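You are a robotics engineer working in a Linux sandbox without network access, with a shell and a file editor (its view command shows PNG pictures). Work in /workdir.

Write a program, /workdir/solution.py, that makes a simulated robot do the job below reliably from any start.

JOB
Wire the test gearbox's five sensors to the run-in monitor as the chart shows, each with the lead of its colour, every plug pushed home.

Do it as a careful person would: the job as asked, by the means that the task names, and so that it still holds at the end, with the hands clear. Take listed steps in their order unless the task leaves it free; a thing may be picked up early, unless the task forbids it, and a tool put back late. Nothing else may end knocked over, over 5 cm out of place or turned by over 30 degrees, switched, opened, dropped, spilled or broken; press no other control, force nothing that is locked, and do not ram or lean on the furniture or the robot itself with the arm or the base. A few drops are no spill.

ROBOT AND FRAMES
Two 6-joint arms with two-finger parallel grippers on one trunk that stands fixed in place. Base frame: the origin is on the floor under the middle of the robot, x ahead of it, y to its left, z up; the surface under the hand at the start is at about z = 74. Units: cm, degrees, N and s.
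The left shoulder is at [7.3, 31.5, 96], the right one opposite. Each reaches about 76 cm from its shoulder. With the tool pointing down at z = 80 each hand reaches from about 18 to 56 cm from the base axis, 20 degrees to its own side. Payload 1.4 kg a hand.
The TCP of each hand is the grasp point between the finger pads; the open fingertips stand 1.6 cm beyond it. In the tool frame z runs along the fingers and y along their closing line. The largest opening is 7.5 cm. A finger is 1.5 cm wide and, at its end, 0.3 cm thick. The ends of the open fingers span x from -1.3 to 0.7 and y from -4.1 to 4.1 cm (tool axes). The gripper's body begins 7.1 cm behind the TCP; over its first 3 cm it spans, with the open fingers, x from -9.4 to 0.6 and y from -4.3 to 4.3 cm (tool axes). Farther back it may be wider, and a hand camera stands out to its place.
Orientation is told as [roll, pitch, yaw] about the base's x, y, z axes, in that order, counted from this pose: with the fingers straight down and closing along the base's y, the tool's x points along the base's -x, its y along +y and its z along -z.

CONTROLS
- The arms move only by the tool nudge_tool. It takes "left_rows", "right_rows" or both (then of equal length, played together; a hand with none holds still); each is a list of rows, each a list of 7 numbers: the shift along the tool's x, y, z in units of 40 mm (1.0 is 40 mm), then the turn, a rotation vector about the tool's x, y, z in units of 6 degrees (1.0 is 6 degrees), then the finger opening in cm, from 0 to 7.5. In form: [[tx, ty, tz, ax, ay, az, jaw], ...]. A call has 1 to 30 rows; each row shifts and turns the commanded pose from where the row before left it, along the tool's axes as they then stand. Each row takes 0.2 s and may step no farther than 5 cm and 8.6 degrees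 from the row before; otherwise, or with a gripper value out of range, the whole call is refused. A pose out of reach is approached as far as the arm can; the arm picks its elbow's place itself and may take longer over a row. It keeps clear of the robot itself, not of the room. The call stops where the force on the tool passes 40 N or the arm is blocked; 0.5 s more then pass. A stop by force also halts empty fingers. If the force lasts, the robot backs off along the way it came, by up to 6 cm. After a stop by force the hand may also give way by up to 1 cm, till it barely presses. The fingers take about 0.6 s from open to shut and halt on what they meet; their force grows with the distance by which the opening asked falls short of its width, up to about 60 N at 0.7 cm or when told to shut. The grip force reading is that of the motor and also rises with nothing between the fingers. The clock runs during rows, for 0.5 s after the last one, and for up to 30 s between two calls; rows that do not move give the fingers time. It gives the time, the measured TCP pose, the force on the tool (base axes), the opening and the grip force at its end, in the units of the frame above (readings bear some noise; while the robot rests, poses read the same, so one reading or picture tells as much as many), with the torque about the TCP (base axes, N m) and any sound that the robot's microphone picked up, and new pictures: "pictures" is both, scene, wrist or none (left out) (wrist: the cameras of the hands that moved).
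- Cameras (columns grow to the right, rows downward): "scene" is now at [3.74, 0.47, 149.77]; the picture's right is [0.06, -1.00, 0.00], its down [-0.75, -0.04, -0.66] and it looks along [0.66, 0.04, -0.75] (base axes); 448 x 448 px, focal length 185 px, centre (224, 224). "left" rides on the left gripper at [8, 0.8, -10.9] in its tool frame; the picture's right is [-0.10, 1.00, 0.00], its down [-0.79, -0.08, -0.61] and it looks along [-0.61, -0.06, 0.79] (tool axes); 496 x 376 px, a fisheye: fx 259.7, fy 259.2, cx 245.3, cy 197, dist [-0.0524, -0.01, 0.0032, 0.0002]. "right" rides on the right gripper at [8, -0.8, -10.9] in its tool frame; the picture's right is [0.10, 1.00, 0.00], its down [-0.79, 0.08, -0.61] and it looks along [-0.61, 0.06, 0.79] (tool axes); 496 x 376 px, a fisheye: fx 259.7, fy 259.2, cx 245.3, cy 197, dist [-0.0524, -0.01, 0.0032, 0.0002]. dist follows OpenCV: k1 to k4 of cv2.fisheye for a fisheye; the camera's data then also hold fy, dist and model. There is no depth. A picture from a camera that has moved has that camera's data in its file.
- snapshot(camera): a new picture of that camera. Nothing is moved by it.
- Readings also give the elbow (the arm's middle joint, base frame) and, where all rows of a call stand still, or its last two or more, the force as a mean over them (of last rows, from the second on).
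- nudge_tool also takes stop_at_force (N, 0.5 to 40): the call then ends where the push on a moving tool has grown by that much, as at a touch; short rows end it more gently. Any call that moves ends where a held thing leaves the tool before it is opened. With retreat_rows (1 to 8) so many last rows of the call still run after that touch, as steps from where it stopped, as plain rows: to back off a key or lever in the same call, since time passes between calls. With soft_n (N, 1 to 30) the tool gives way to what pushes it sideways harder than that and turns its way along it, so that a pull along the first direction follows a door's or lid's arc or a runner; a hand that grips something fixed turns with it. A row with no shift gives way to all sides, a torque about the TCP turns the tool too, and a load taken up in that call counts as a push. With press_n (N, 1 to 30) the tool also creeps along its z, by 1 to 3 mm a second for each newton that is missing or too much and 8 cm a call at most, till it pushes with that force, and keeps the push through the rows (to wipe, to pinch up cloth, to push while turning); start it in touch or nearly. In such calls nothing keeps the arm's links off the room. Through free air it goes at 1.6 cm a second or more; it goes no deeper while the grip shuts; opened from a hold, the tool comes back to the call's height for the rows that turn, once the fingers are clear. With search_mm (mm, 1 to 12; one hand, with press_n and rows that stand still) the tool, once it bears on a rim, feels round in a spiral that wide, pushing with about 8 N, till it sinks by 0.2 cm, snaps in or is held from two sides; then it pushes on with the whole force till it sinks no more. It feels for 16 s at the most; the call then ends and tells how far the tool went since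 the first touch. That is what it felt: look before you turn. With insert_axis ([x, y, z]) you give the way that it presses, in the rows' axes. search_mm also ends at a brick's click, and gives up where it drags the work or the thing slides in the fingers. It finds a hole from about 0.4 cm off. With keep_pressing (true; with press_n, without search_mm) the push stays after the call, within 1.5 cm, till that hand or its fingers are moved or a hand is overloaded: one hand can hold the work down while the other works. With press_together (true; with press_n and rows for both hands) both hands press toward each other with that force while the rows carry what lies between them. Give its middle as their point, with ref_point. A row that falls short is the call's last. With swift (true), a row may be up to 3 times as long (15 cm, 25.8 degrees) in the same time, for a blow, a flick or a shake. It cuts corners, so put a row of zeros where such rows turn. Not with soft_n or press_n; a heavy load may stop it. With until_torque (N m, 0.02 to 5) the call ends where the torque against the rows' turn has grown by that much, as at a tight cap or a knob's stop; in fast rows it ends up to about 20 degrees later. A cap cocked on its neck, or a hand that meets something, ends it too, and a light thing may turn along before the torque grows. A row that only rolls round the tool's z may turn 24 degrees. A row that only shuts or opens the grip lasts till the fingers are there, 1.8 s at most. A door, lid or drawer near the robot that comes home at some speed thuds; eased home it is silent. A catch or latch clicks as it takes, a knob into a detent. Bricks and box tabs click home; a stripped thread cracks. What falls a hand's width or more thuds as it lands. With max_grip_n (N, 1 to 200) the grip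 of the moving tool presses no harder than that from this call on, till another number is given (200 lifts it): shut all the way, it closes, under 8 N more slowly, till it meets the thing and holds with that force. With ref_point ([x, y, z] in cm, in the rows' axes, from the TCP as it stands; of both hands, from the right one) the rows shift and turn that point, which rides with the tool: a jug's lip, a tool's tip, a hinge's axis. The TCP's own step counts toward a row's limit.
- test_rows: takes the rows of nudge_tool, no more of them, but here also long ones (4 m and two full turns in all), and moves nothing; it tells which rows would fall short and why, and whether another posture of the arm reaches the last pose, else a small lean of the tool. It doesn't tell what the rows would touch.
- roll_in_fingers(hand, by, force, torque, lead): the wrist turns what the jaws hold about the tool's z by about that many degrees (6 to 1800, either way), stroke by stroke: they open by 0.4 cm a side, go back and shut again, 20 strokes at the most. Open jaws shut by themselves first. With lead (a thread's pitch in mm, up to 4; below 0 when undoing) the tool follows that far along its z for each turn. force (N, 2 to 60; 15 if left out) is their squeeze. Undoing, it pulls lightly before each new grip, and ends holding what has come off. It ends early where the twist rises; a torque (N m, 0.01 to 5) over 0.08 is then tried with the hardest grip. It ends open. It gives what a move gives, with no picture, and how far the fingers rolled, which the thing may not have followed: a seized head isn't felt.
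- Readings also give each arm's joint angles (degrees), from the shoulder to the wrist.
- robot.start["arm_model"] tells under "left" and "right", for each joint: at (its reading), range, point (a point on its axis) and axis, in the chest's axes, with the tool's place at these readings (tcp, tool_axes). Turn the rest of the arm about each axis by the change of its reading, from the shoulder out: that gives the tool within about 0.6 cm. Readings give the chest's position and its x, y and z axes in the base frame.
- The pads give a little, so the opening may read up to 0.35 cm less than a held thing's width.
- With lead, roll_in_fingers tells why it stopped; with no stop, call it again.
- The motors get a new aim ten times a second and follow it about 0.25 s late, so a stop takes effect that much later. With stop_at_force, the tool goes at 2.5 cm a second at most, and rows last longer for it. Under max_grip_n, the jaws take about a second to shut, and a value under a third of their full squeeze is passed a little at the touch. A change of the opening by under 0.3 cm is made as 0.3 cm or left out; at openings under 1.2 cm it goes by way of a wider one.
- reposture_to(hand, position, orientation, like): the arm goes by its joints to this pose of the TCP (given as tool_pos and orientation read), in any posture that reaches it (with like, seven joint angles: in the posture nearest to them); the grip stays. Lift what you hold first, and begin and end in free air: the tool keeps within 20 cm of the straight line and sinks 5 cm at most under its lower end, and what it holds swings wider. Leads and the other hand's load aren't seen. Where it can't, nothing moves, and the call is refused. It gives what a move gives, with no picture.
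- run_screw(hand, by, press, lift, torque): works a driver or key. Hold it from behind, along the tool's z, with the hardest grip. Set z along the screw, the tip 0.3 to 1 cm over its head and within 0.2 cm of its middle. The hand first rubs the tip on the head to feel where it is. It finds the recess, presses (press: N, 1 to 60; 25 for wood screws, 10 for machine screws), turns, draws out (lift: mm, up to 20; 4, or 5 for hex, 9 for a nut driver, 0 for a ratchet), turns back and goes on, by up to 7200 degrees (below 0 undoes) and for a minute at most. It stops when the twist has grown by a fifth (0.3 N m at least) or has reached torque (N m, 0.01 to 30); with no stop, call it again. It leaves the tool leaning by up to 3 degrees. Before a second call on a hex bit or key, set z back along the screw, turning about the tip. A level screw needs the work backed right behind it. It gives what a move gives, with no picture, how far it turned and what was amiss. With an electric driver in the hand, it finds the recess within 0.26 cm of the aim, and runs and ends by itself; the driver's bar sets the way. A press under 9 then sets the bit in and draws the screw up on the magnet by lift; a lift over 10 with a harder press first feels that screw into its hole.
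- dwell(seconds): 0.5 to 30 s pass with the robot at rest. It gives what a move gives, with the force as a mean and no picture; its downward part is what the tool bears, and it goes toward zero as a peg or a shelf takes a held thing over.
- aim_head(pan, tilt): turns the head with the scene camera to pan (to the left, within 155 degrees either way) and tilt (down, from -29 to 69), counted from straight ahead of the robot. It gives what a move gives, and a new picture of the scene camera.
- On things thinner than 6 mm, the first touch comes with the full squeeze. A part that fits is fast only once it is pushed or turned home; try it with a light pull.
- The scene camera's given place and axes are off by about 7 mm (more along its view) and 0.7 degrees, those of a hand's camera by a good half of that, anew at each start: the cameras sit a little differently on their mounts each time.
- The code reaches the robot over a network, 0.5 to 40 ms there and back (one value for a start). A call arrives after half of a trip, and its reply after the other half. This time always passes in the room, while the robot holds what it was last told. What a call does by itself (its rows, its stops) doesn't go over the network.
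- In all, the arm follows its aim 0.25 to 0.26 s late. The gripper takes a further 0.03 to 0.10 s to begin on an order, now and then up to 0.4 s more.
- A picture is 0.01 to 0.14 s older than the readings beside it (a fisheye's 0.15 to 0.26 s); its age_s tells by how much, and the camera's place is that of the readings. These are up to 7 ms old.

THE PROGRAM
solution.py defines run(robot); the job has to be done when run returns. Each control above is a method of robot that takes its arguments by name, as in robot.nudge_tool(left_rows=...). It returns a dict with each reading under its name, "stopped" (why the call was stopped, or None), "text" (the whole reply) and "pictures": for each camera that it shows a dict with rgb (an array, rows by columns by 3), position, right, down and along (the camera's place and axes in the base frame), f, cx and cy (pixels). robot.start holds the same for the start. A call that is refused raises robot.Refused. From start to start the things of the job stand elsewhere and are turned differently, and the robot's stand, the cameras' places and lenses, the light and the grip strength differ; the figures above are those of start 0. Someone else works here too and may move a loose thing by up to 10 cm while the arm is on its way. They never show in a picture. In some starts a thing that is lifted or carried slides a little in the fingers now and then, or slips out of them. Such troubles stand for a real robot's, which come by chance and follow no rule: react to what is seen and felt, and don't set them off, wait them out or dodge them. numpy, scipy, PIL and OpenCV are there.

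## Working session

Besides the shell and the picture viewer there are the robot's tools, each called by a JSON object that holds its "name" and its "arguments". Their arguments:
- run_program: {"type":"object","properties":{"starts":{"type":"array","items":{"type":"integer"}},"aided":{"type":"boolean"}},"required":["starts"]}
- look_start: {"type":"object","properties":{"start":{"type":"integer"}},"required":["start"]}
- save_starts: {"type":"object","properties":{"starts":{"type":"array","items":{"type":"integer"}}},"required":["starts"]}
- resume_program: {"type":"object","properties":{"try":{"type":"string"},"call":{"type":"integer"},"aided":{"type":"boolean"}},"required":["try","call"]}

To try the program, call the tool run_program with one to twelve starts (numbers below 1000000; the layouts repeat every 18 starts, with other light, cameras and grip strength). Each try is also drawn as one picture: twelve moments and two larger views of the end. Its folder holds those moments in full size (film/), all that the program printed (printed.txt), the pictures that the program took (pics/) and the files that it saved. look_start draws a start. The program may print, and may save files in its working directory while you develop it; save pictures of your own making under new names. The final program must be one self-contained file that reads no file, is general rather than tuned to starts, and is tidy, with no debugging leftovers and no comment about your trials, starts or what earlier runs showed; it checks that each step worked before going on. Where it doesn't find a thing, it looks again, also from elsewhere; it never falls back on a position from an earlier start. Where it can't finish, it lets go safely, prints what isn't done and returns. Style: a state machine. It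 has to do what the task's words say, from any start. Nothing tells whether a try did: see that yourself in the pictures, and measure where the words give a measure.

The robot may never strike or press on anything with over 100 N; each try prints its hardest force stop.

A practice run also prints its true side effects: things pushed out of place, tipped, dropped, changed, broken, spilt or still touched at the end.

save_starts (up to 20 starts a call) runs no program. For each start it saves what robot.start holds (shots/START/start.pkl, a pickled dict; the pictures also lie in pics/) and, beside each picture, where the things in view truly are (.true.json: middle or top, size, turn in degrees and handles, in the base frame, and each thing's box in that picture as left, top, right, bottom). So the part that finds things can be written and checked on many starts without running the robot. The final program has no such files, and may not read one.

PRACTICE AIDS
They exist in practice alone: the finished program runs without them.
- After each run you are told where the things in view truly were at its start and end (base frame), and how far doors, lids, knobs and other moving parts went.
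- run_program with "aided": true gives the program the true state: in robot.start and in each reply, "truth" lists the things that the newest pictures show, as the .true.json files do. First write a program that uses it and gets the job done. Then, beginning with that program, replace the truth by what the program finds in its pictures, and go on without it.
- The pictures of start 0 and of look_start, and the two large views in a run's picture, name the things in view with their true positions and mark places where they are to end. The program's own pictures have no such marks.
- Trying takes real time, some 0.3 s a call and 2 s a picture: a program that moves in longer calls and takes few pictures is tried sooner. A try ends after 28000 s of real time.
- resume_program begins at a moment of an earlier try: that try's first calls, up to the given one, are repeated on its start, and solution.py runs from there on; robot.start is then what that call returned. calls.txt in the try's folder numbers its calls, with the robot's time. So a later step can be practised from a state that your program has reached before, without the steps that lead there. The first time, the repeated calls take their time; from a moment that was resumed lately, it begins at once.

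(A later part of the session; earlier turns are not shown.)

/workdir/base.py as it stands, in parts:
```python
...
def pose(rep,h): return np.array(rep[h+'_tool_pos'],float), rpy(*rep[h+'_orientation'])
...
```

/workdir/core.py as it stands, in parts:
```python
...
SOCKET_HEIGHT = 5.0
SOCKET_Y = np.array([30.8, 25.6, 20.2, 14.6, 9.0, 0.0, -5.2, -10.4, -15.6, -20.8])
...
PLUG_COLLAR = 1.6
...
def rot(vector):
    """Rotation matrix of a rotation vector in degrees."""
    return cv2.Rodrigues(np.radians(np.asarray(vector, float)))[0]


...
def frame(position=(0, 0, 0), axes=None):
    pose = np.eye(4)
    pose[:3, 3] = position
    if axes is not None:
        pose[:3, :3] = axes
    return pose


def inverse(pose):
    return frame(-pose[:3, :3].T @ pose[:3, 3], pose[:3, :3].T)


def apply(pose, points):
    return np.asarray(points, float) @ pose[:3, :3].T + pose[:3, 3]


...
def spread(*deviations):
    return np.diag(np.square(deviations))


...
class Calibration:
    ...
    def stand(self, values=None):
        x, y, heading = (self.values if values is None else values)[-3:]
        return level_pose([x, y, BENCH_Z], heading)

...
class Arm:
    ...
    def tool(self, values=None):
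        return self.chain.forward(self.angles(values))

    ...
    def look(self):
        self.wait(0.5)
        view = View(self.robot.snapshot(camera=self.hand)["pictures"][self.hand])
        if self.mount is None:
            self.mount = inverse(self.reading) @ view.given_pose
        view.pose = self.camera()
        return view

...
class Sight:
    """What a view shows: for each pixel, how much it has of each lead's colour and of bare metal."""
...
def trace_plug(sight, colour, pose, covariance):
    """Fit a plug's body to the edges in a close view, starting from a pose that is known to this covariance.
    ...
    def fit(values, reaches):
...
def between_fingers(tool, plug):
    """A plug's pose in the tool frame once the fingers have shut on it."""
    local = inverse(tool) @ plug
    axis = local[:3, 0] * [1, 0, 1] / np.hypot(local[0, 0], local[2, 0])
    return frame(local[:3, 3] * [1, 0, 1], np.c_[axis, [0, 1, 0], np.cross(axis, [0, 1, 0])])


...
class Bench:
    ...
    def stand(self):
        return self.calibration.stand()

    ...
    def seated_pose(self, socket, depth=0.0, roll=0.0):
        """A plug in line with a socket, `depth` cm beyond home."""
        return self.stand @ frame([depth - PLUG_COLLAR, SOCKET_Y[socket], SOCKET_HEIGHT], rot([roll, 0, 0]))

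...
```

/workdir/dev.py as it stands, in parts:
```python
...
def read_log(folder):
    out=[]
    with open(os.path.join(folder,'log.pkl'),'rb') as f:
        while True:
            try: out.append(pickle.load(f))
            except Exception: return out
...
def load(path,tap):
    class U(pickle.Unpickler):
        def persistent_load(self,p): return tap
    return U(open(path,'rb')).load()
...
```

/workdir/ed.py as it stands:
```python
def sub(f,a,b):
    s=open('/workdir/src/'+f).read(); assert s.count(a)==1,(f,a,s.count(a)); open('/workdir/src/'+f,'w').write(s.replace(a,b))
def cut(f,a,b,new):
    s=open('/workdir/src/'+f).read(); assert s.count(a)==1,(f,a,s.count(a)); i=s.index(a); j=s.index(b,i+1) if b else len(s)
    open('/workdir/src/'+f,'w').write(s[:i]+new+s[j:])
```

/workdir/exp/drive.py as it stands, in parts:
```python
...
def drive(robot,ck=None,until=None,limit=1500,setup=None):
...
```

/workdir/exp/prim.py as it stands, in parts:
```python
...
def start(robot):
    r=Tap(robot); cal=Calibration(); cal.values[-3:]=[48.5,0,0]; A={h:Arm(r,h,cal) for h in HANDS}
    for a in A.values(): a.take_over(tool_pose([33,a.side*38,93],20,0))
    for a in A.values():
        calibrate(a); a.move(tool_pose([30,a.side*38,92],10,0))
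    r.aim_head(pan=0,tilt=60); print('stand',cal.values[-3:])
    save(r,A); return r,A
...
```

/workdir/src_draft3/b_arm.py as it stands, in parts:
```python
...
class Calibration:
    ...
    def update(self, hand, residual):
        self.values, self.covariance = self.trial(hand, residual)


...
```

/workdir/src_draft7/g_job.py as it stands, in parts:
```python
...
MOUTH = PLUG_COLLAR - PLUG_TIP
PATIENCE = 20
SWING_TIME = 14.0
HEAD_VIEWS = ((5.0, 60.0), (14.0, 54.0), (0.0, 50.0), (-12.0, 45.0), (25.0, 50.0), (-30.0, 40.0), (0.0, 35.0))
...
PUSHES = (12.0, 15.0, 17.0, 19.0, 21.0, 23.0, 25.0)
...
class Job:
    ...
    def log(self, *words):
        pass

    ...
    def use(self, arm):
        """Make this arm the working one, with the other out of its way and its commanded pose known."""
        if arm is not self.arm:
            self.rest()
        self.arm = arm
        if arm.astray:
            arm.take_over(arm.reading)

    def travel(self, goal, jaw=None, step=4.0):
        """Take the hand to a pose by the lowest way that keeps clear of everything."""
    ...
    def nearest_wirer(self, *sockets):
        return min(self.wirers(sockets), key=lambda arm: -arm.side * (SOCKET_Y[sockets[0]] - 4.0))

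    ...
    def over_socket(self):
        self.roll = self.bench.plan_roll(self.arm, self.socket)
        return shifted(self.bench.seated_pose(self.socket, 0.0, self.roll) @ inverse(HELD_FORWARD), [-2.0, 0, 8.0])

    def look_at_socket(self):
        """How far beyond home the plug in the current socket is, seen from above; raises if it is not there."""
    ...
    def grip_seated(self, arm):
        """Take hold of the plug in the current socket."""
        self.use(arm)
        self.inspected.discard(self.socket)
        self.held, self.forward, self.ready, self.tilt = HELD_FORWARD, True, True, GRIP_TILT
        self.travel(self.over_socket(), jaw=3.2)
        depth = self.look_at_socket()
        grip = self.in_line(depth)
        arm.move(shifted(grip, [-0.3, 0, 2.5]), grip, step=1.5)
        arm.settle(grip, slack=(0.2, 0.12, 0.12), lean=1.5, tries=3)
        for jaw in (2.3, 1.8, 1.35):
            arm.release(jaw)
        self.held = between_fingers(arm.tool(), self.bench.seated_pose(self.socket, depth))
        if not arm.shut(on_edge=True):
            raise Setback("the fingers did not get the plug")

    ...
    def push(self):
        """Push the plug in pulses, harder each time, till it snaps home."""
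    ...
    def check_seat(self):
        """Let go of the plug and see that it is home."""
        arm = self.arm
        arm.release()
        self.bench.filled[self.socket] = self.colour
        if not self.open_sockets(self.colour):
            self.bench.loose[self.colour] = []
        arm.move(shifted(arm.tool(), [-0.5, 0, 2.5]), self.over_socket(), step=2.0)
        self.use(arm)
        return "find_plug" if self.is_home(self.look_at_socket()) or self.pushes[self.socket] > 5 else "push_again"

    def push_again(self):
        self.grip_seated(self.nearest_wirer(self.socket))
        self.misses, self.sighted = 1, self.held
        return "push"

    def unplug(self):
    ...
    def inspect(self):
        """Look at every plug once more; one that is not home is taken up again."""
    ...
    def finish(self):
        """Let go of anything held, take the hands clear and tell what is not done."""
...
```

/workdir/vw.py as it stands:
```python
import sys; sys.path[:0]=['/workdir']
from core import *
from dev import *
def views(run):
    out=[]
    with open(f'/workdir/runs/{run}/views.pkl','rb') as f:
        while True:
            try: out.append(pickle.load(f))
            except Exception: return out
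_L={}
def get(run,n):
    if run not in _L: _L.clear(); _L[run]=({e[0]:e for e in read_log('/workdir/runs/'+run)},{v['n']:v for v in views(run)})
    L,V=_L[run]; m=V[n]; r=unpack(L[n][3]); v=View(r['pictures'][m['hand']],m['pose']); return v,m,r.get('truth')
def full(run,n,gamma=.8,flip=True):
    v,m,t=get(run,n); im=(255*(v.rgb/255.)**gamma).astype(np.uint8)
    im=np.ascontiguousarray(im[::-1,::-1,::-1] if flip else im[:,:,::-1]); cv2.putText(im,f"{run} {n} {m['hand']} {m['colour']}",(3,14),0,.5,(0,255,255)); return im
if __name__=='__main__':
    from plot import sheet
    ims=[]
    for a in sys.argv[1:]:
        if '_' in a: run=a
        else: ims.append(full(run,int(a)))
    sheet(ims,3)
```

View /workdir/v/m.png

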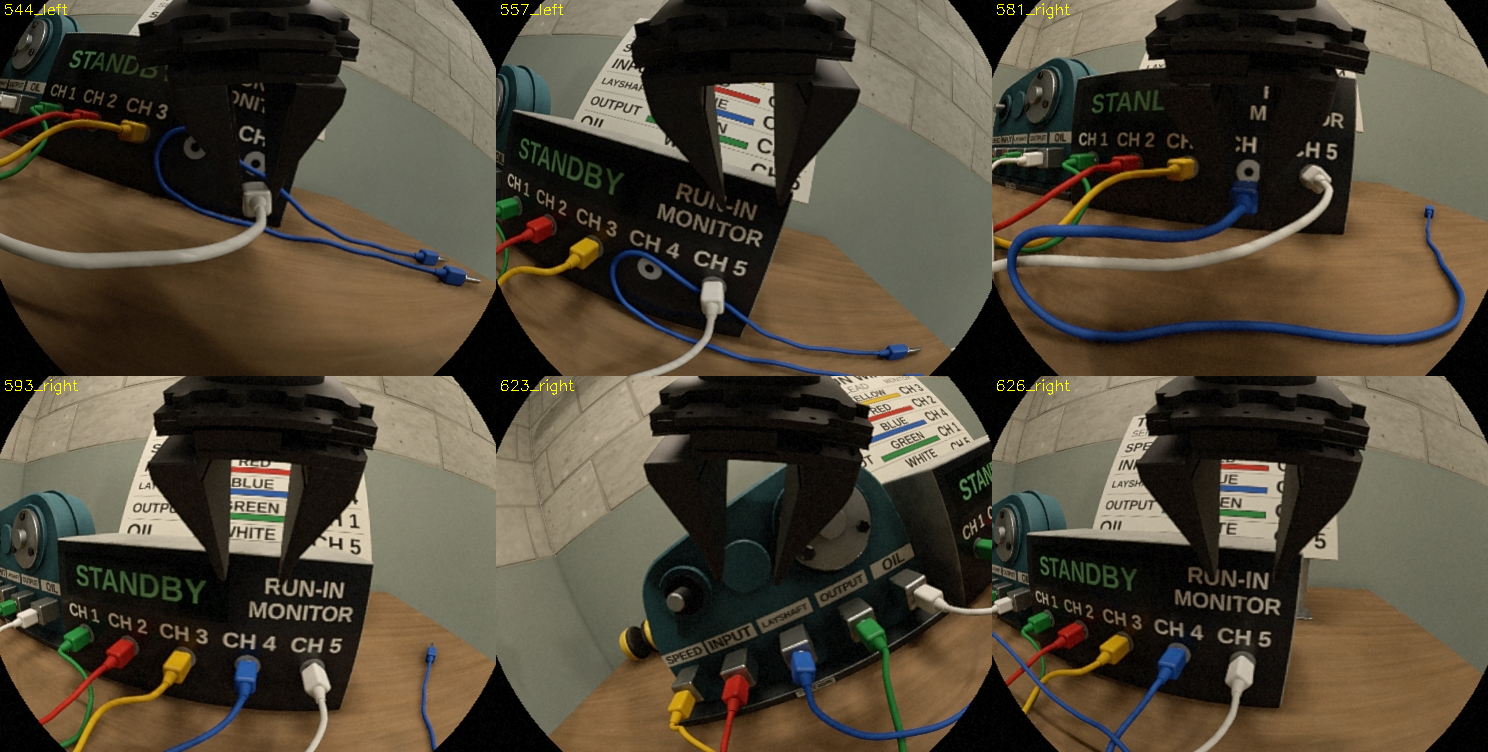

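```bash
cd /workdir; cp solution.py final_v1.py; cat > solution.py <<'E'
def run(robot):
    def show(tag, r):
        print(tag, r.get('heard'), r['left_tool_pos'], r['left_contact_force'], r['left_gripper_width'],
              [(t['name'], t.get('centre') or t.get('middle')) for t in r.get('truth', []) if t['name'] in ('white plug',)])
    show('start', robot.start)
    print(robot.start['text'][:600])
    r = robot.snapshot(camera='scene'); show('scene', {**robot.start, **r})
    r = robot.snapshot(camera='left'); show('left', {**robot.start, **r})
E
```

```text
(no output)
```

{"name": "resume_program", "arguments": {"try": "051_start226", "call": 497, "aided": true}}

```text
start 226: the program ran to its end; ended at 1138 s after 2 calls; force stops 1, the hardest at 40 N; side effects: rig white lead b is still touched; picture: runs/052_start226/film.png
truly, at the start (base frame, cm): yellow lead middle [58.0, -28.0, 74.7]; yellow plug middle [42.4, -22.8, 74.7], turned -77.0 degrees; yellow plug middle [43.5, -27.5, 74.7], turned -77.0 degrees; red lead middle [63.1, 52.7, 74.4]; red plug middle [45.3, 55.9, 74.7], turned -98.0 degrees; red plug middle [45.3, 51.0, 74.7], turned -91.0 degrees; blue lead middle [57.9, -33.3, 74.5]; blue plug middle [41.3, -40.3, 74.7], turned -59.0 degrees; blue plug middle [43.7, -44.4, 74.7], turned -60.0 degrees; green lead middle [56.0, 42.2, 74.3]; green plug middle [41.2, 38.5, 74.7], turned -96.0 degrees; green plug middle [41.7, 33.1, 74.7], turned -92.0 degrees; white lead middle [54.3, 55.9, 74.3]; white plug middle [36.6, 59.8, 74.7], turned -94.0 degrees; white plug middle [36.4, 54.9, 74.7], turned -94.0 degrees
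truly, at the end (base frame, cm): yellow lead middle [35.6, 11.5, 76.4]; yellow plug middle [48.0, 32.8, 79.0], turned -90.0 degrees; yellow plug middle [48.0, -8.4, 79.0], turned -90.0 degrees; red lead middle [32.8, 13.7, 76.3]; red plug middle [48.0, -3.2, 79.0], turned -90.0 degrees; red plug middle [48.0, 27.6, 79.0], turned 95.0 degrees; blue lead middle [45.9, -22.9, 75.8]; blue plug middle [39.2, -39.5, 74.7], turned 0.0 degrees; blue plug middle [45.0, -40.7, 74.7], turned 32.0 degrees; green lead middle [33.4, 8.6, 76.0]; green plug middle [48.0, 2.0, 79.0], turned 90.0 degrees; white lead middle [34.5, -3.9, 77.1]; white plug middle [48.0, 11.0, 79.0], turned -90.0 degrees; white plug middle [48.0, -18.8, 79.1], turned 90.0 degrees
start None [46.44, -17.8, 79.7] [-10.1, 8.6, 1.4] 1.39 [('white plug', [48.0, 11.0, 79.0]), ('white plug', [48.0, -18.8, 79.1])]
time: 1138.0
left_tool_pos: [46.44, -17.8, 79.7]
left_orientation: [-19.9, -41.6, 11.5]
left_contact_force: [-10.1, 8.6, 1.4]
left_mean force: [-10.11, 7.51, 1.96]
left_ft_torque: [-0.13, -0.33, 0.14]
left_gripper_width: 1.39
left_grasp_force: 51.0
left_joint angles: [53.5, 63.7, 0.0, 57.8, 19.4, 114.9, 48.4]
left_elbow: [21.29, 9.4, 107.73]
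right_tool_pos: [29.35, -43.94, 96.19]
right_orientation: [2.0, -22.9, -31.0]
right_contact_force: [0.2, -0.5, -0.2]
right_mean force: [0.11, 0.07, 0.11]
right_ft_torque: [0.0, 0.03, 0.0]
right_gripper_width: 1.48
right_grasp_force: 0.2
right_joint angles:
scene None [46.44, -17.8, 79.7] [-10.1, 8.6, 1.4] 1.39 [('white plug', [48.0, 11.0, 79.0]), ('white plug', [48.0, -18.8, 79.1])]
left None [46.44, -17.8, 79.7] [-10.1, 8.6, 1.4] 1.39 [('white plug', [48.0, 11.0, 79.0]), ('white plug', [48.0, -18.8, 79.1])]
```

```bash
cd /workdir; cp final_v1.py solution.py; python - <<'E'
import cv2, numpy as np, glob
d='runs/051_start226/pics/'
ims=[]
for n,c in (('557_left',(216,293)),('562_right',None),('565_right',None),('581_right',(322,178)),('593_right',(316,297)),('626_right',(248,292))):
    im=cv2.imread(d+n+'.png')[::-1,::-1].copy(); im=(255*(im/255.)**.8).astype(np.uint8)
    if c: im=cv2.resize(im[c[1]-35:c[1]+35,c[0]-46:c[0]+46],(496,376),interpolation=cv2.INTER_CUBIC)
    cv2.putText(im,n,(3,14),0,.5,(0,255,255)); ims.append(im)
cv2.imwrite('v/m.png',np.vstack([np.hstack(ims[:3]),np.hstack(ims[3:])]))
E
```

```text
(no output)
```

View /workdir/v/m.png

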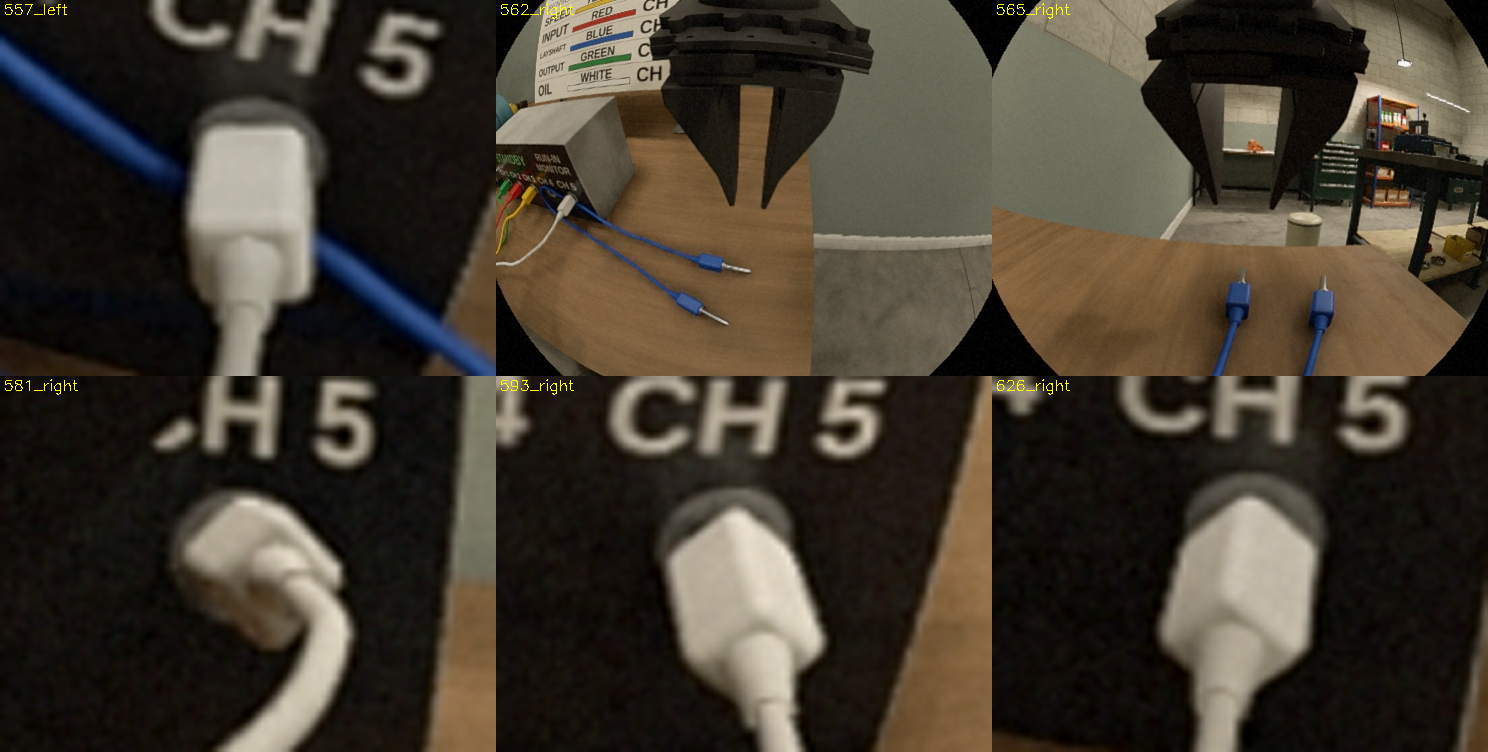

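```bash
cd /workdir; cat > ev18.py <<'E'
import sys,glob; sys.path[:0]=['/workdir']
from dev import *
from collections import Counter
from multiprocessing import Pool
def one(run):
    out=[]; state={}; last={}
    try: L=read_log(run)
    except Exception as e: return run,[],{}
    for n,name,kw,r in L:
        if not isinstance(r,dict) or not r.get('truth'): continue
        heard=r.get('heard') or ''
        now={}
        for t in r['truth']:
            if t['name'].endswith('plug'):
                x,y,z=t['centre']
                if 44.5<x<48.4 and abs(z-79)<0.35: now[(t['name'][:-5],y>(-100) and round(y/2.6))]=x
        ch={k:(last.get(k),v) for k,v in now.items() if last.get(k)!=v}
        if ('snap' in heard or 'pop' in heard) or any(47.55<v[1]<47.95 for v in ch.values()):
            out.append((n,heard,ch,{k:last[k] for k in last if k not in now and last[k]>47} if 'pop' in heard else ''))
        last.update(now)
        if 'pop' in heard: last=dict(now)
    return run,out,last
if __name__=='__main__':
    runs=sorted(r for r in glob.glob('runs/0[34]*_start*')+glob.glob('runs/050_start*') if int(r[5:8])>=36 and os.path.exists(r+'/dev.txt'))
    with Pool(6) as p: res=p.map(one,runs)
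    pickle.dump(res,open('/tmp/ev18.pkl','wb')); print(len(res))
E
time python ev18.py; python - <<'E'
import pickle
from collections import Counter
res=pickle.load(open('/tmp/ev18.pkl','rb'))
C=Counter(); N=Counter()
for run,out,last in res:
    snapped=set()
    for n,heard,ch,gone in out:
        if 'pop' in heard: print('POP',run[5:],n,heard[:50],ch,gone); 
        if 'snap' in heard:
            for k,(a,b) in ch.items():
                if b>47.3: C[b]+=1; snapped.add(k)
        else:
            for k,(a,b) in ch.items():
                if 47.55<b<47.95:
                    N[(b,k in snapped)]+=1
                    if k in snapped and b<47.9: print('BACK',run[5:],n,k,a,b,heard[:30])
print('x in the reply with a snap',sorted(C.items())); print('x without snap in that reply (x, had snapped)',sorted(N.items()))
print('ends',[(run[5:],k,v) for run,out,last in res for k,v in last.items() if 47.3<v<48.0])
E
```

```text
91
POP 036_start6 137 pop {} {('yellow', -5): 47.3}
POP 036_start6 149 pop {} {('yellow', 4): 48.0}
POP 036_start6 161 pop {} {('yellow', -9): 48.0}
POP 036_start6 173 pop {} {('yellow', 9): 47.9}
POP 036_start6 264 pop {} {('yellow', 7): 48.0}
BACK 036_start6 279 ('yellow', -7) 47.9 47.7 
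POP 036_start6 281 pop {} {('yellow', -7): 47.4}
BACK 036_start6 296 ('yellow', -3) 47.9 47.7 
POP 036_start6 299 pop {} {('yellow', -3): 47.1}
POP 036_start6 317 pop {} {('yellow', 2): 47.1}
POP 036_start6 330 pop {} {('yellow', 9): 48.0}
POP 036_start6 354 pop {} {}
POP 036_start6 371 pop {} {('yellow', -9): 48.0}
BACK 036_start6 381 ('yellow', 7) 46.9 47.7 
POP 036_start6 384 pop {} {('yellow', 7): 48.0}
BACK 036_start6 395 ('yellow', 9) 47.2 47.8 
POP 036_start6 398 pop {} {('yellow', 9): 48.0}
BACK 037_start10 432 ('blue', 9) 48.0 47.7 
POP 037_start10 434 pop {} {('blue', 9): 47.4}
BACK 037_start10 447 ('blue', 6) 47.9 47.7 
POP 037_start10 449 pop {} {('blue', 6): 47.3}
POP 037_start10 464 pop {} {('blue', 4): 47.5}
BACK 037_start10 477 ('blue', 1) 47.9 47.7 
POP 037_start10 479 pop {} {('blue', 1): 47.1}
BACK 037_start10 491 ('blue', -5) 48.0 47.8 
POP 037_start10 493 pop {} {('blue', -5): 47.4}
POP 037_start10 507 pop {} {('blue', -7): 47.3}
POP 037_start10 522 pop {} {('blue', -5): 47.2}
BACK 038_start10 446 ('green', 1) 48.0 47.7 
POP 038_start10 447 pop {} {('green', 1): 47.7}
POP 039_start10 558 pop {} {('blue', -5): 48.0}
POP 039_start12 318 pop {} {('green', -1): 48.0}
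POP 039_start13 165 pop {} {('yellow', -5): 48.0}
POP 039_start13 633 pop {} {('blue', 7): 48.0}
POP 039_start2 870 pop {} {('white', 2): 48.0}
BACK 039_start2 885 ('white', 2) 47.0 47.8 
POP 039_start2 1054 pop {} {('green', -1): 47.9}
POP 039_start2 1118 pop {} {('green', 4): 48.0}
BACK 039_start2 1132 ('green', -1) 46.9 47.7 
POP 039_start2 1178 pop {} {('green', -1): 48.0}
POP 039_start5 348 pop {} {('red', -3): 48.0}
POP 039_start5 624 pop {} {('green', -1): 48.0}
POP 039_start7 208 pop {} {('blue', 7): 48.0}
BACK 040_start16 156 ('green', 1) 48.0 47.8 
POP 040_start16 157 pop {} {('green', 1): 47.8}
POP 040_start16 434 pop {} {('blue', 9): 48.0}
BACK 040_start16 475 ('blue', 9) 46.8 47.7 
POP 040_start17 296 pop {} {('white', 2): 48.0}
POP 040_start17 346 pop {} {('white', 2): 48.0}
POP 040_start2 148 pop {} {('green', -1): 48.0}
BACK 040_start2 221 ('green', -1) 46.9 47.6 
POP 040_start2 431 pop {} {('red', -3): 47.9}
POP 040_start2 501 pop {} {('red', 9): 48.0}
BACK 040_start2 565 ('red', 9) 46.8 47.6 
POP 040_start6 285 pop {} {('yellow', -5): 47.3}
POP 040_start6 353 pop {} {('yellow', -5): 47.4}
POP 040_start6 772 pop {} {('blue', 7): 48.0}
POP 043_start18 440 pop {} {('red', -3): 48.0}
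POP 043_start20 150 pop {} {('green', -1): 48.0}
POP 043_start21 248 pop {} {('white', 0): 48.0}
POP 043_start21 313 pop {} {('white', 0): 48.0}
POP 043_start21 382 pop {} {('white', 0): 48.0}
POP 043_start21 451 pop {} {('white', 0): 48.0}
POP 043_start21 549 pop {} {('white', 0): 48.0}
POP 043_start22 273 pop {} {('blue', 9): 48.0}
POP 043_start23 180 pop {} {('green', -1): 48.0}
BACK 043_start23 230 ('green', -1) 46.8 47.8 
POP 043_start23 338 pop {} {('yellow', -5): 47.9}
POP 043_start23 408 pop {} {('yellow', -5): 47.9}
POP 043_start23 475 pop {} {('yellow', -5): 47.9}
POP 043_start23 542 pop {} {('yellow', -5): 47.9}
POP 043_start23 610 pop {} {('yellow', -5): 47.1}
POP 043_start23 677 pop {} {('yellow', -5): 47.9}
POP 043_start24 151 pop {} {('green', -1): 48.0}
POP 043_start24 215 pop {} {('green', 4): 48.0}
POP 043_start24 386 pop {} {('yellow', -5): 47.3}
POP 043_start24 457 pop {} {('yellow', -5): 47.3}
POP 043_start24 529 pop {} {('yellow', -5): 47.5}
POP 043_start24 602 pop {} {('yellow', -5): 47.1}
POP 043_start24 670 pop {} {('yellow', -5): 47.2}
POP 043_start24 740 pop {} {('yellow', -5): 47.9}
POP 043_start29 405 pop {} {('yellow', -5): 47.3}
POP 043_start29 471 pop {} {('yellow', -5): 47.3}
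POP 043_start29 541 pop {} {('yellow', -5): 47.3}
POP 043_start29 611 pop {} {('yellow', -5): 47.2}
POP 043_start29 679 pop {} {('yellow', -5): 47.2}
POP 043_start29 746 pop {} {('yellow', -5): 47.3}
POP 043_start31 558 pop {} {('blue', 7): 48.0}
POP 044_start23 154 pop {} {('green', -1): 48.0}
POP 046_start41 570 pop {} {('red', -3): 48.0}
BACK 046_start41 585 ('red', -3) 46.9 47.8 
POP 048_start61 166 pop {} {('yellow', 11): 48.0}
BACK 048_start61 181 ('yellow', 11) 46.5 47.7 
POP 050_start74 190 pop {} {('green', -1): 48.0}
x in the reply with a snap [(47.7, 1), (47.8, 11), (47.9, 56), (48.0, 746)]
x without snap in that reply (x, had snapped) [((47.6, False), 85), ((47.6, True), 2), ((47.7, False), 81), ((47.7, True), 10), ((47.8, False), 91), ((47.8, True), 6), ((47.9, True), 22)]
ends [('039_start13', ('red', 9), 47.9), ('039_start2', ('yellow', -5), 47.9), ('039_start3', ('green', -3), 47.9), ('039_start4', ('blue', -5), 47.8), ('039_start7', ('white', -9), 47.9), ('039_start8', ('white', -9), 47.9), ('039_start9', ('white', -9), 47.9), ('039_start9', ('green', -1), 47.9), ('040_start0', ('yellow', 11), 47.9), ('040_start10', ('blue', 9), 47.8), ('040_start12', ('yellow', 11), 47.9), ('040_start12', ('red', 9), 47.8), ('040_start14', ('blue', 7), 47.9), ('040_start17', ('blue', 7), 47.9), ('040_start6', ('green', 4), 47.9), ('040_start9', ('red', 9), 47.8), ('043_start28', ('red', -1), 47.9), ('044_start18', ('white', -9), 47.9), ('046_start41', ('yellow', -5), 47.9), ('046_start51', ('white', 0), 47.8), ('048_start55', ('green', -1), 47.9), ('048_start59', ('green', -1), 47.6), ('048_start61', ('white', -9), 47.9)]
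real	0m4.294s
user	0m5.060s
sys	0m2.190s
```

```bash
cd /workdir; nproc; cat > ev19.py <<'E'
import sys,glob; sys.path[:0]=['/workdir']
from core import *
from dev import *
import vw
from multiprocessing import Pool
def one(run):
    cv2.setNumThreads(1)
    out=[]
    try: V=vw.views(run)
    except Exception: return out
    for m in V:
        if m['caller']!='look_at_socket' or m['state']!='inspect': continue
        v,m,truth=vw.get(run,m['n'])
        if not truth: continue
        sight=Sight(v); stand=m['stand']
        y0=min((-3.0,-8.0,2.0),key=lambda y:abs(y-stand[1,3]))
        for s,c in m['filled'].items():
            if abs(s-m['socket'])>2: continue
            T=[t['centre'] for t in truth if t['name']==c+' plug' and abs(t['centre'][1]-y0-SOCKET_Y[s])<0.6]
            if not T: continue
            def seat(d,r): return stand@frame([d-PLUG_COLLAR,SOCKET_Y[s],SOCKET_HEIGHT],rot([r,0,0]))
            fits=[trace_plug(sight,c,seat(-0.1,r),spread(0.5,0.3,0.15,15.,1.,1.)) for r in (0.,45.)]
            plug,cov,share=max(fits,key=lambda f:f[2])
            loc=inverse(seat(0,0))@plug
            eye=apply(inverse(seat(0,0)),v.pose[:3,3])
            out.append((run,m['n'],m['socket'],s,c,T[0][0]-48.0,loc[:3,3],np.degrees(np.arctan2(loc[2,1],loc[1,1])),share,eye))
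    return out
if __name__=='__main__':
    runs=sorted(r[5:] for r in glob.glob('runs/04[3-9]_start*')+glob.glob('runs/050_start*') if os.path.exists(r+'/views.pkl'))
    with Pool(6) as p: res=sum(p.map(one,runs,1),[])
    pickle.dump(res,open('/tmp/ev19.pkl','wb')); print(len(runs),len(res))
E
time python ev19.py; python - <<'E'
import pickle,numpy as np,collections
res=pickle.load(open('/tmp/ev19.pkl','rb'))
R=[r for r in res if r[8]>0.5]; print(len(R),len(res))
def h(r): # where the line of sight through the middle cuts the sockets' height
    p,e=r[6],r[9]; return (p+(e-p)*(0-p[2])/(e[2]-p[2]))[0]
for k in range(-2,3):
    e=np.array([h(r)-r[5] for r in R if r[3]-r[2]==k]); print('offset',k,len(e),e.mean().round(3),e.std().round(3))
V=collections.defaultdict(list)
for r in R: V[r[0],r[1]].append(r)
E=collections.defaultdict(list)
for key,rs in V.items():
    own=[r for r in rs if r[2]==r[3]]; oth=[r for r in rs if r[2]!=r[3]]
    if not own or len(oth)<2: continue
    o=own[0]; d=h(o)-np.median([h(r) for r in oth])
    E[o[3]].append(d-o[5])
    if o[5]<-0.05 or d<-0.2: print(key,o[3],o[4],round(o[5],2),'abs',round(h(o),2),'rel',round(d,2),'share',round(o[8],2),[round(h(r),2) for r in oth])
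for s in sorted(E): print(s,len(E[s]),np.mean(E[s]).round(3),np.std(E[s]).round(3))
E
```

```text
2
62 2019
2015 2019
offset -2 366 -0.012 0.154
offset -1 411 -0.023 0.146
offset 0 467 -0.069 0.145
offset 1 408 -0.043 0.183
offset 2 363 -0.072 0.184
('043_start20', 543) 3 green 0.0 abs -0.12 rel -0.24 share 0.8 [np.float64(0.13), np.float64(-0.0), np.float64(0.15), np.float64(0.1)]
('043_start21', 891) 3 green 0.0 abs -0.15 rel -0.24 share 0.78 [np.float64(0.1), np.float64(0.08), np.float64(0.16), np.float64(-0.08)]
('043_start21', 894) 2 blue 0.0 abs -0.24 rel -0.28 share 0.84 [np.float64(0.11), np.float64(0.07), np.float64(0.02), np.float64(0.0)]
('043_start21', 897) 1 red 0.0 abs -0.16 rel -0.24 share 0.93 [np.float64(0.08), np.float64(-0.04), np.float64(0.08)]
('043_start23', 1016) 9 white -0.3 abs -0.29 rel -0.27 share 1.0 [np.float64(-0.03), np.float64(-0.02)]
('043_start28', 987) 3 green 0.0 abs -0.26 rel -0.24 share 0.65 [np.float64(-0.15), np.float64(-0.01), np.float64(-0.02)]
('043_start28', 997) 6 red -0.1 abs 0.19 rel -0.06 share 0.95 [np.float64(0.22), np.float64(0.25), np.float64(0.44)]
('046_start41', 630) 7 yellow -0.1 abs -0.38 rel -0.12 share 0.94 [np.float64(-0.34), np.float64(-0.24), np.float64(-0.15), np.float64(-0.28)]
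('046_start51', 498) 4 white -0.2 abs -0.33 rel -0.18 share 0.8 [np.float64(-0.1), np.float64(-0.22), np.float64(-0.17), np.float64(-0.11)]
('046_start52', 502) 3 green 0.0 abs -0.32 rel -0.24 share 0.81 [np.float64(-0.06), np.float64(-0.11), np.float64(-0.12), np.float64(-0.06)]
('046_start53', 554) 3 green 0.0 abs -0.23 rel -0.28 share 0.84 [np.float64(0.04), np.float64(0.48), np.float64(0.0)]
('048_start111', 703) 2 blue 0.0 abs -0.15 rel -0.29 share 0.84 [np.float64(0.15), np.float64(0.13), np.float64(-0.13)]
('048_start111', 706) 3 green 0.0 abs -0.27 rel -0.32 share 0.8 [np.float64(0.05), np.float64(0.14), np.float64(-0.03)]
('048_start55', 468) 5 green -0.1 abs -0.05 rel -0.16 share 0.99 [np.float64(0.27), np.float64(0.06), np.float64(0.14), np.float64(0.09)]
('048_start55', 478) 2 blue 0.0 abs -0.16 rel -0.28 share 0.77 [np.float64(0.05), np.float64(0.18), np.float64(0.13), np.float64(0.11)]
('048_start59', 633) 5 green -0.4 abs -0.57 rel -0.53 share 0.71 [np.float64(-0.02), np.float64(-0.06), np.float64(-0.12), np.float64(0.0)]
('048_start61', 644) 9 white -0.1 abs -0.02 rel -0.06 share 1.0 [np.float64(0.07), np.float64(0.02)]
('050_start63', 535) 3 green 0.0 abs -0.24 rel -0.25 share 0.88 [np.float64(0.03), np.float64(0.03), np.float64(-0.1), np.float64(-0.01)]
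('050_start77', 528) 2 blue 0.0 abs -0.23 rel -0.27 share 0.71 [np.float64(0.03), np.float64(-0.02), np.float64(0.08)]
0 42 0.01 0.088
1 48 -0.005 0.07
2 46 -0.045 0.095
3 47 -0.075 0.106
4 47 0.03 0.072
5 47 -0.053 0.047
6 48 -0.037 0.035
7 47 -0.033 0.03
8 46 -0.03 0.036
9 44 0.008 0.044
real	2m7.575s
user	4m1.021s
sys	0m2.999s
```

```bash
cd /workdir; python - <<'E'
import pickle,numpy as np,collections
res=pickle.load(open('/tmp/ev19.pkl','rb'))
R=[r for r in res if r[8]>0.5]
def h(r):
    p,e=r[6],r[9]; return (p+(e-p)*(0-p[2])/(e[2]-p[2]))[0]
for name,meas in (('cut',h),('x',lambda r:r[6][0])):
  for agg in (np.median,np.mean):
    V=collections.defaultdict(list)
    for r in R: V[r[0],r[1]].append(r)
    S=collections.defaultdict(list); T={}
    for key,rs in V.items():
        if len(rs)<3: continue
        for r in rs:
            S[r[0],r[3]].append(meas(r)-np.median([meas(o) for o in rs if o is not r])); T.setdefault((r[0],r[3]),set()).add(round(r[5],1))
    E=collections.defaultdict(list); fa=0; n=0; hits=[]
    for k,v in S.items():
        if len(T[k])>1 or len(v)<2: continue
        t=list(T[k])[0]; d=agg(v); E[k[1]].append(d-t)
        if t<-0.05: hits.append((float(t),round(float(d),2)))
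        else: n+=1; fa+=d<-0.12
    print(name,agg.__name__,' '.join(f'{s}:{np.mean(E[s]):+.2f}/{np.std(E[s]):.3f}' for s in sorted(E)),'\n  false',fa,n,hits)
E
```

```text
cut median 0:+0.05/0.065 1:+0.04/0.048 2:-0.01/0.037 3:-0.04/0.067 4:+0.04/0.047 5:-0.01/0.039 6:-0.02/0.031 7:-0.01/0.026 8:+0.01/0.038 9:+0.04/0.056 
  false 6 454 [(-0.1, -0.03), (-0.1, -0.11), (-0.2, -0.18), (-0.1, -0.09), (-0.4, -0.45), (-0.1, -0.11)]
cut mean 0:+0.05/0.058 1:+0.03/0.041 2:-0.00/0.038 3:-0.03/0.057 4:+0.07/0.074 5:-0.01/0.036 6:-0.02/0.035 7:-0.01/0.028 8:+0.00/0.036 9:+0.06/0.080 
  false 6 454 [(-0.1, -0.02), (-0.1, -0.09), (-0.2, -0.17), (-0.1, -0.11), (-0.4, -0.42), (-0.1, -0.1)]
x median 0:-0.01/0.072 1:+0.00/0.045 2:+0.03/0.055 3:-0.02/0.058 4:+0.02/0.054 5:-0.01/0.043 6:-0.01/0.041 7:-0.03/0.042 8:+0.06/0.034 9:+0.03/0.084 
  false 8 454 [(-0.1, -0.07), (-0.1, -0.07), (-0.2, -0.15), (-0.1, -0.1), (-0.4, -0.44), (-0.1, -0.06)]
x mean 0:-0.01/0.060 1:-0.00/0.045 2:+0.03/0.043 3:-0.02/0.049 4:+0.05/0.069 5:-0.01/0.036 6:-0.01/0.036 7:-0.03/0.034 8:+0.05/0.033 9:+0.05/0.099 
  false 4 454 [(-0.1, -0.06), (-0.1, -0.06), (-0.2, -0.09), (-0.1, -0.1), (-0.4, -0.41), (-0.1, -0.04)]
```

```bash
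cd /workdir; grep -n "inspected" src/g_job.py; grep -n -A22 "def look_at_socket" src/g_job.py; grep -n -A28 "    def push(self" src/g_job.py; grep -n -A12 "def inspect" src/g_job.py; cat ed.py
```

```text
38:        self.inspected = set()
54:            self.inspected.clear()
354:        self.inspected.discard(self.socket)
423:        self.inspected.clear()
746:        for socket in sorted(set(self.bench.filled) - self.inspected)[::int(self.arm.side)]:
748:            self.inspected.add(socket)
326:    def look_at_socket(self):
327-        """How far beyond home the plug in the current socket is, seen from above; raises if it is not there."""
328-        arm, bench, socket = self.arm, self.bench, self.socket
329-        self.home.discard(socket)
330-        view = arm.look()
331-        holes = register(arm, view, 1.0, 1, bench.empty_sockets())
332-        sight, doubt = Sight(view), spread(0.8, 0.12, 0.06, 15.0, 1.0, 1.0) if holes else spread(0.8, 0.3, 0.15, 15.0, 1.0, 1.0)
333-        plug, _, share = max((trace_plug(sight, self.colour, bench.seated_pose(socket, -0.4, roll), doubt)
334-                              for roll in (self.roll / 2, self.roll / 2 + 45.0)), key=lambda fit: fit[2])
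335-        depth = (inverse(bench.seated_pose(socket)) @ plug)[0, 3]
336-        self.log("seat", socket, holes, depth, share, sight.cover(self.colour, plug))
337-        if share < 0.5 and sight.cover(self.colour, plug) < 0.5:
338-            del bench.filled[socket]
339-            self.snapped.pop(socket, None)
340-            bench.loose[self.colour].insert(0, bench.seated_pose(socket, -8.0))
341-            raise Setback("the plug is not in its socket")
342-        return depth
343-
344-    def is_home(self, depth):
345-        """A plug is home if it has snapped in and looks home."""
346-        self.listen()
347-        if self.socket in self.snapped and depth > -self.snapped[self.socket]:
348-            self.home.add(self.socket)
655:    def push(self):
656-        """Push the plug in pulses, harder each time, till it snaps home."""
657-        arm, socket = self.arm, self.socket
658-        try:
659-            for force in PUSHES:
660-                self.pulse(force)
661-                if "snap" in arm.sounds:
662-                    self.pulse(force + 2.5)
663-                    break
664-                missed = self.depth() < MOUTH + 0.06 * force - 0.2 or np.linalg.norm(self.stray()) > 1.0
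665-                if missed and self.draw_back():
666-                    return "aim"
667-            self.press(min(self.depth(), 0.0), [4.0, 3.0, 2.0, 1.0, 0.0])
668-        except Setback as trouble:
669-            print(f"{self.colour}, push: {trouble}")
670-        self.listen()
671-        self.pushes[socket] += 1
672-        astray = self.depth() < MOUTH + 1.0 or np.linalg.norm(self.stray()) > 1.0
673-        stuck = socket in self.bench.filled
674-        if socket not in self.snapped and (astray or stuck) and arm.holding and self.draw_back():
675-            self.bench.filled.pop(socket, None)
676-            self.use(arm)
677-            self.misses = max(2, self.misses)
678-            return "aim" if astray else "untangle"
679-        return "check_seat"
680-
681-    def untangle(self):
682-        """A plug that stops short twice has a lead under its shoulder: shake that off, and lay its own lead anew."""
683-        self.shed()
744:    def inspect(self):
745-        """Look at every plug once more; one that is not home is taken up again."""
746-        for socket in sorted(set(self.bench.filled) - self.inspected)[::int(self.arm.side)]:
747-            self.socket, self.colour = socket, self.bench.filled[socket]
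748-            self.inspected.add(socket)
749-            self.use(self.nearest_wirer(socket))
750-            self.travel(self.over_socket(), jaw=3.2)
751-            if not self.is_home(self.look_at_socket()) and self.pushes[socket] <= 5:
752-                return "push_again"
753-        return "finish"
754-
755-    def finish(self):
756-        """Let go of anything held, take the hands clear and tell what is not done."""
def sub(f,a,b):
    s=open('/workdir/src/'+f).read(); assert s.count(a)==1,(f,a,s.count(a)); open('/workdir/src/'+f,'w').write(s.replace(a,b))
def cut(f,a,b,new):
    s=open('/workdir/src/'+f).read(); assert s.count(a)==1,(f,a,s.count(a)); i=s.index(a); j=s.index(b,i+1) if b else len(s)
    open('/workdir/src/'+f,'w').write(s[:i]+new+s[j:])
```

```bash
cd /workdir; cat > /tmp/p.py <<'E'
from ed import *
f='g_job.py'
sub(f,"        self.inspected = set()\n","        self.inspected = {}\n        self.firmed = set()\n")
sub(f,"        self.inspected.discard(self.socket)\n","""        self.inspected.pop(self.socket, None)
        for depths in self.inspected.values():
            depths.pop(self.socket, None)
""")
sub(f,'''    def look_at_socket(self):
        """How far beyond home the plug in the current socket is, seen from above; raises if it is not there."""
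        arm, bench, socket = self.arm, self.bench, self.socket
        self.home.discard(socket)
        view = arm.look()
''','''    def seen_depth(self, view):
        """How far beyond home the plug in the current socket is in a view from above; raises if it is not there."""
        arm, bench, socket = self.arm, self.bench, self.socket
        self.home.discard(socket)
''')
sub(f,'''    def is_home(self, depth):
''','''    def compared_depths(self, view):
        """How much deeper each plug near the current socket sits than the others; the camera's own errors cancel out."""
        sight, bench, depths = Sight(view), self.bench, {}
        doubt = spread(0.5, 0.3, 0.15, 15.0, 1.0, 1.0)
        for socket in bench.filled.keys() & range(self.socket - 2, self.socket + 3):
            plug, _, share = max((trace_plug(sight, bench.filled[socket], bench.seated_pose(socket, -0.1, roll), doubt)
                                  for roll in (0.0, 45.0)), key=lambda fit: fit[2])
            middle, eye = apply(inverse(bench.seated_pose(socket)), [plug[:3, 3], view.pose[:3, 3]])
            if share > 0.5:
                depths[socket] = middle[0] - middle[2] * (eye[0] - middle[0]) / (eye[2] - middle[2])
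        return {socket: depth - np.median([depths[other] for other in depths if other != socket])
                for socket, depth in depths.items() if len(depths) >= 3}

    def is_home(self, depth):
''')
sub(f,"        depth = self.look_at_socket()\n","        depth = self.seen_depth(arm.look())\n")
sub(f,'''        return "find_plug" if self.is_home(self.look_at_socket()) or self.pushes[self.socket] > 5 else "push_again"

    def push_again(self):
        self.grip_seated(self.nearest_wirer(self.socket))
        self.misses, self.sighted = 1, self.held
        return "push"
''','''        return "find_plug" if self.is_home(self.seen_depth(arm.look())) or self.pushes[self.socket] > 5 else "push_again"

    def push_again(self):
        self.grip_seated(self.nearest_wirer(self.socket))
        return "push"

    def firm_up(self):
        """Push once more on a plug that has snapped in, but has since been drawn back a little."""
        self.firmed.add(self.socket)
        self.grip_seated(self.nearest_wirer(self.socket))
        return self.push(PUSHES[:4])
''')
sub(f,'''        self.held = between_fingers(arm.tool(), self.bench.seated_pose(self.socket, depth))
''','''        self.held = between_fingers(arm.tool(), self.bench.seated_pose(self.socket, depth))
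        self.misses, self.sighted = 1, self.held
''')
sub(f,"    def push(self):\n","    def push(self, forces=PUSHES):\n")
sub(f,"            for force in PUSHES:\n","            for force in forces:\n")
cut(f,"    def inspect(self):","    def finish(self):",'''    def inspect(self):
        """Look at every plug once more; one that is not home, or stands out from its neighbours, is pushed again."""
        for socket in sorted(self.bench.filled.keys() - self.inspected)[::int(self.arm.side)]:
            self.socket, self.colour = socket, self.bench.filled[socket]
            self.inspected[socket] = {}
            self.use(self.nearest_wirer(socket))
            self.travel(self.over_socket(), jaw=3.2)
            view = self.arm.look()
            if not self.is_home(self.seen_depth(view)) and self.pushes[socket] <= 5:
                return "push_again"
            self.inspected[socket] = self.compared_depths(view)
        for socket in sorted(self.home - self.firmed):
            depths = [depths[socket] for depths in self.inspected.values() if socket in depths]
            self.log("compared", socket, np.median(depths) if depths else None, depths)
            if depths and np.median(depths) < -PROUD:
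                self.socket, self.colour = socket, self.bench.filled[socket]
                return "firm_up"
        return "finish"

''')
sub(f,"PATIENCE = 20\n","PROUD = 0.11\nPATIENCE = 20\n")
E
PYTHONPATH=. python /tmp/p.py; ./build.sh; grep -n "look_at_socket\|self.home\b\|self.home\." core.py; grep -n -B2 -A22 "def grip_seated" core.py; grep -n -A14 "def unplug" core.py
```

```text
1295:        self.home = set()
1588:        self.home.discard(socket)
1619:            self.home.add(self.socket)
1620:        return self.socket in self.home
2034:        for socket in sorted(self.home - self.firmed):
2054:                       if socket not in self.home]
1620-        return self.socket in self.home
1621-
1622:    def grip_seated(self, arm):
1623-        """Take hold of the plug in the current socket."""
1624-        self.use(arm)
1625-        self.inspected.pop(self.socket, None)
1626-        for depths in self.inspected.values():
1627-            depths.pop(self.socket, None)
1628-        self.held, self.forward, self.ready, self.tilt = HELD_FORWARD, True, True, GRIP_TILT
1629-        self.travel(self.over_socket(), jaw=3.2)
1630-        depth = self.seen_depth(arm.look())
1631-        grip = self.in_line(depth)
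1632-        arm.move(shifted(grip, [-0.3, 0, 2.5]), grip, step=1.5)
1633-        arm.settle(grip, slack=(0.2, 0.12, 0.12), lean=1.5, tries=3)
1634-        for jaw in (2.3, 1.8, 1.35):
1635-            arm.release(jaw)
1636-        self.held = between_fingers(arm.tool(), self.bench.seated_pose(self.socket, depth))
1637-        self.misses, self.sighted = 1, self.held
1638-        if not arm.shut(on_edge=True):
1639-            raise Setback("the fingers did not get the plug")
1640-
1641-    # -- states
1642-
1643-    def read_chart(self):
1644-        """With the arms out of the way, find the chart's board, which also places the stand, and read it."""
1982:    def unplug(self):
1983-        """Draw the seated plug out again, to lay the lead out anew."""
1984-        self.grip_seated(self.nearest_wirer(self.socket, *self.chart[self.colour]))
1985-        if not self.draw_back():
1986-            self.arm.release()
1987-            raise Setback("the plug does not come out")
1988-        del self.bench.filled[self.socket]
1989-        self.partner = self.far_end()
1990-        self.misses = self.pushes[self.socket] = 0
1991-        return "lay_out"
1992-
1993-    def recover(self):
1994-        """After a setback: get the hand clear and its command in step, and take up the lead again.
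1995-
1996-        A held lead with both ends loose is laid out before it is let go, for its far end may hang off the bench.
```

```bash
cd /workdir; cat > solution.py <<'E'
import sys; sys.path[:0]=['/workdir','/workdir/exp']
from drive import drive
import core
core.PROUD=-10.0
def run(robot): drive(robot,limit=1400)
E
ls FILM STOP 2>&1; python -c "import solution"
```

```text
ls: cannot access 'FILM': No such file or directory
ls: cannot access 'STOP': No such file or directory
```

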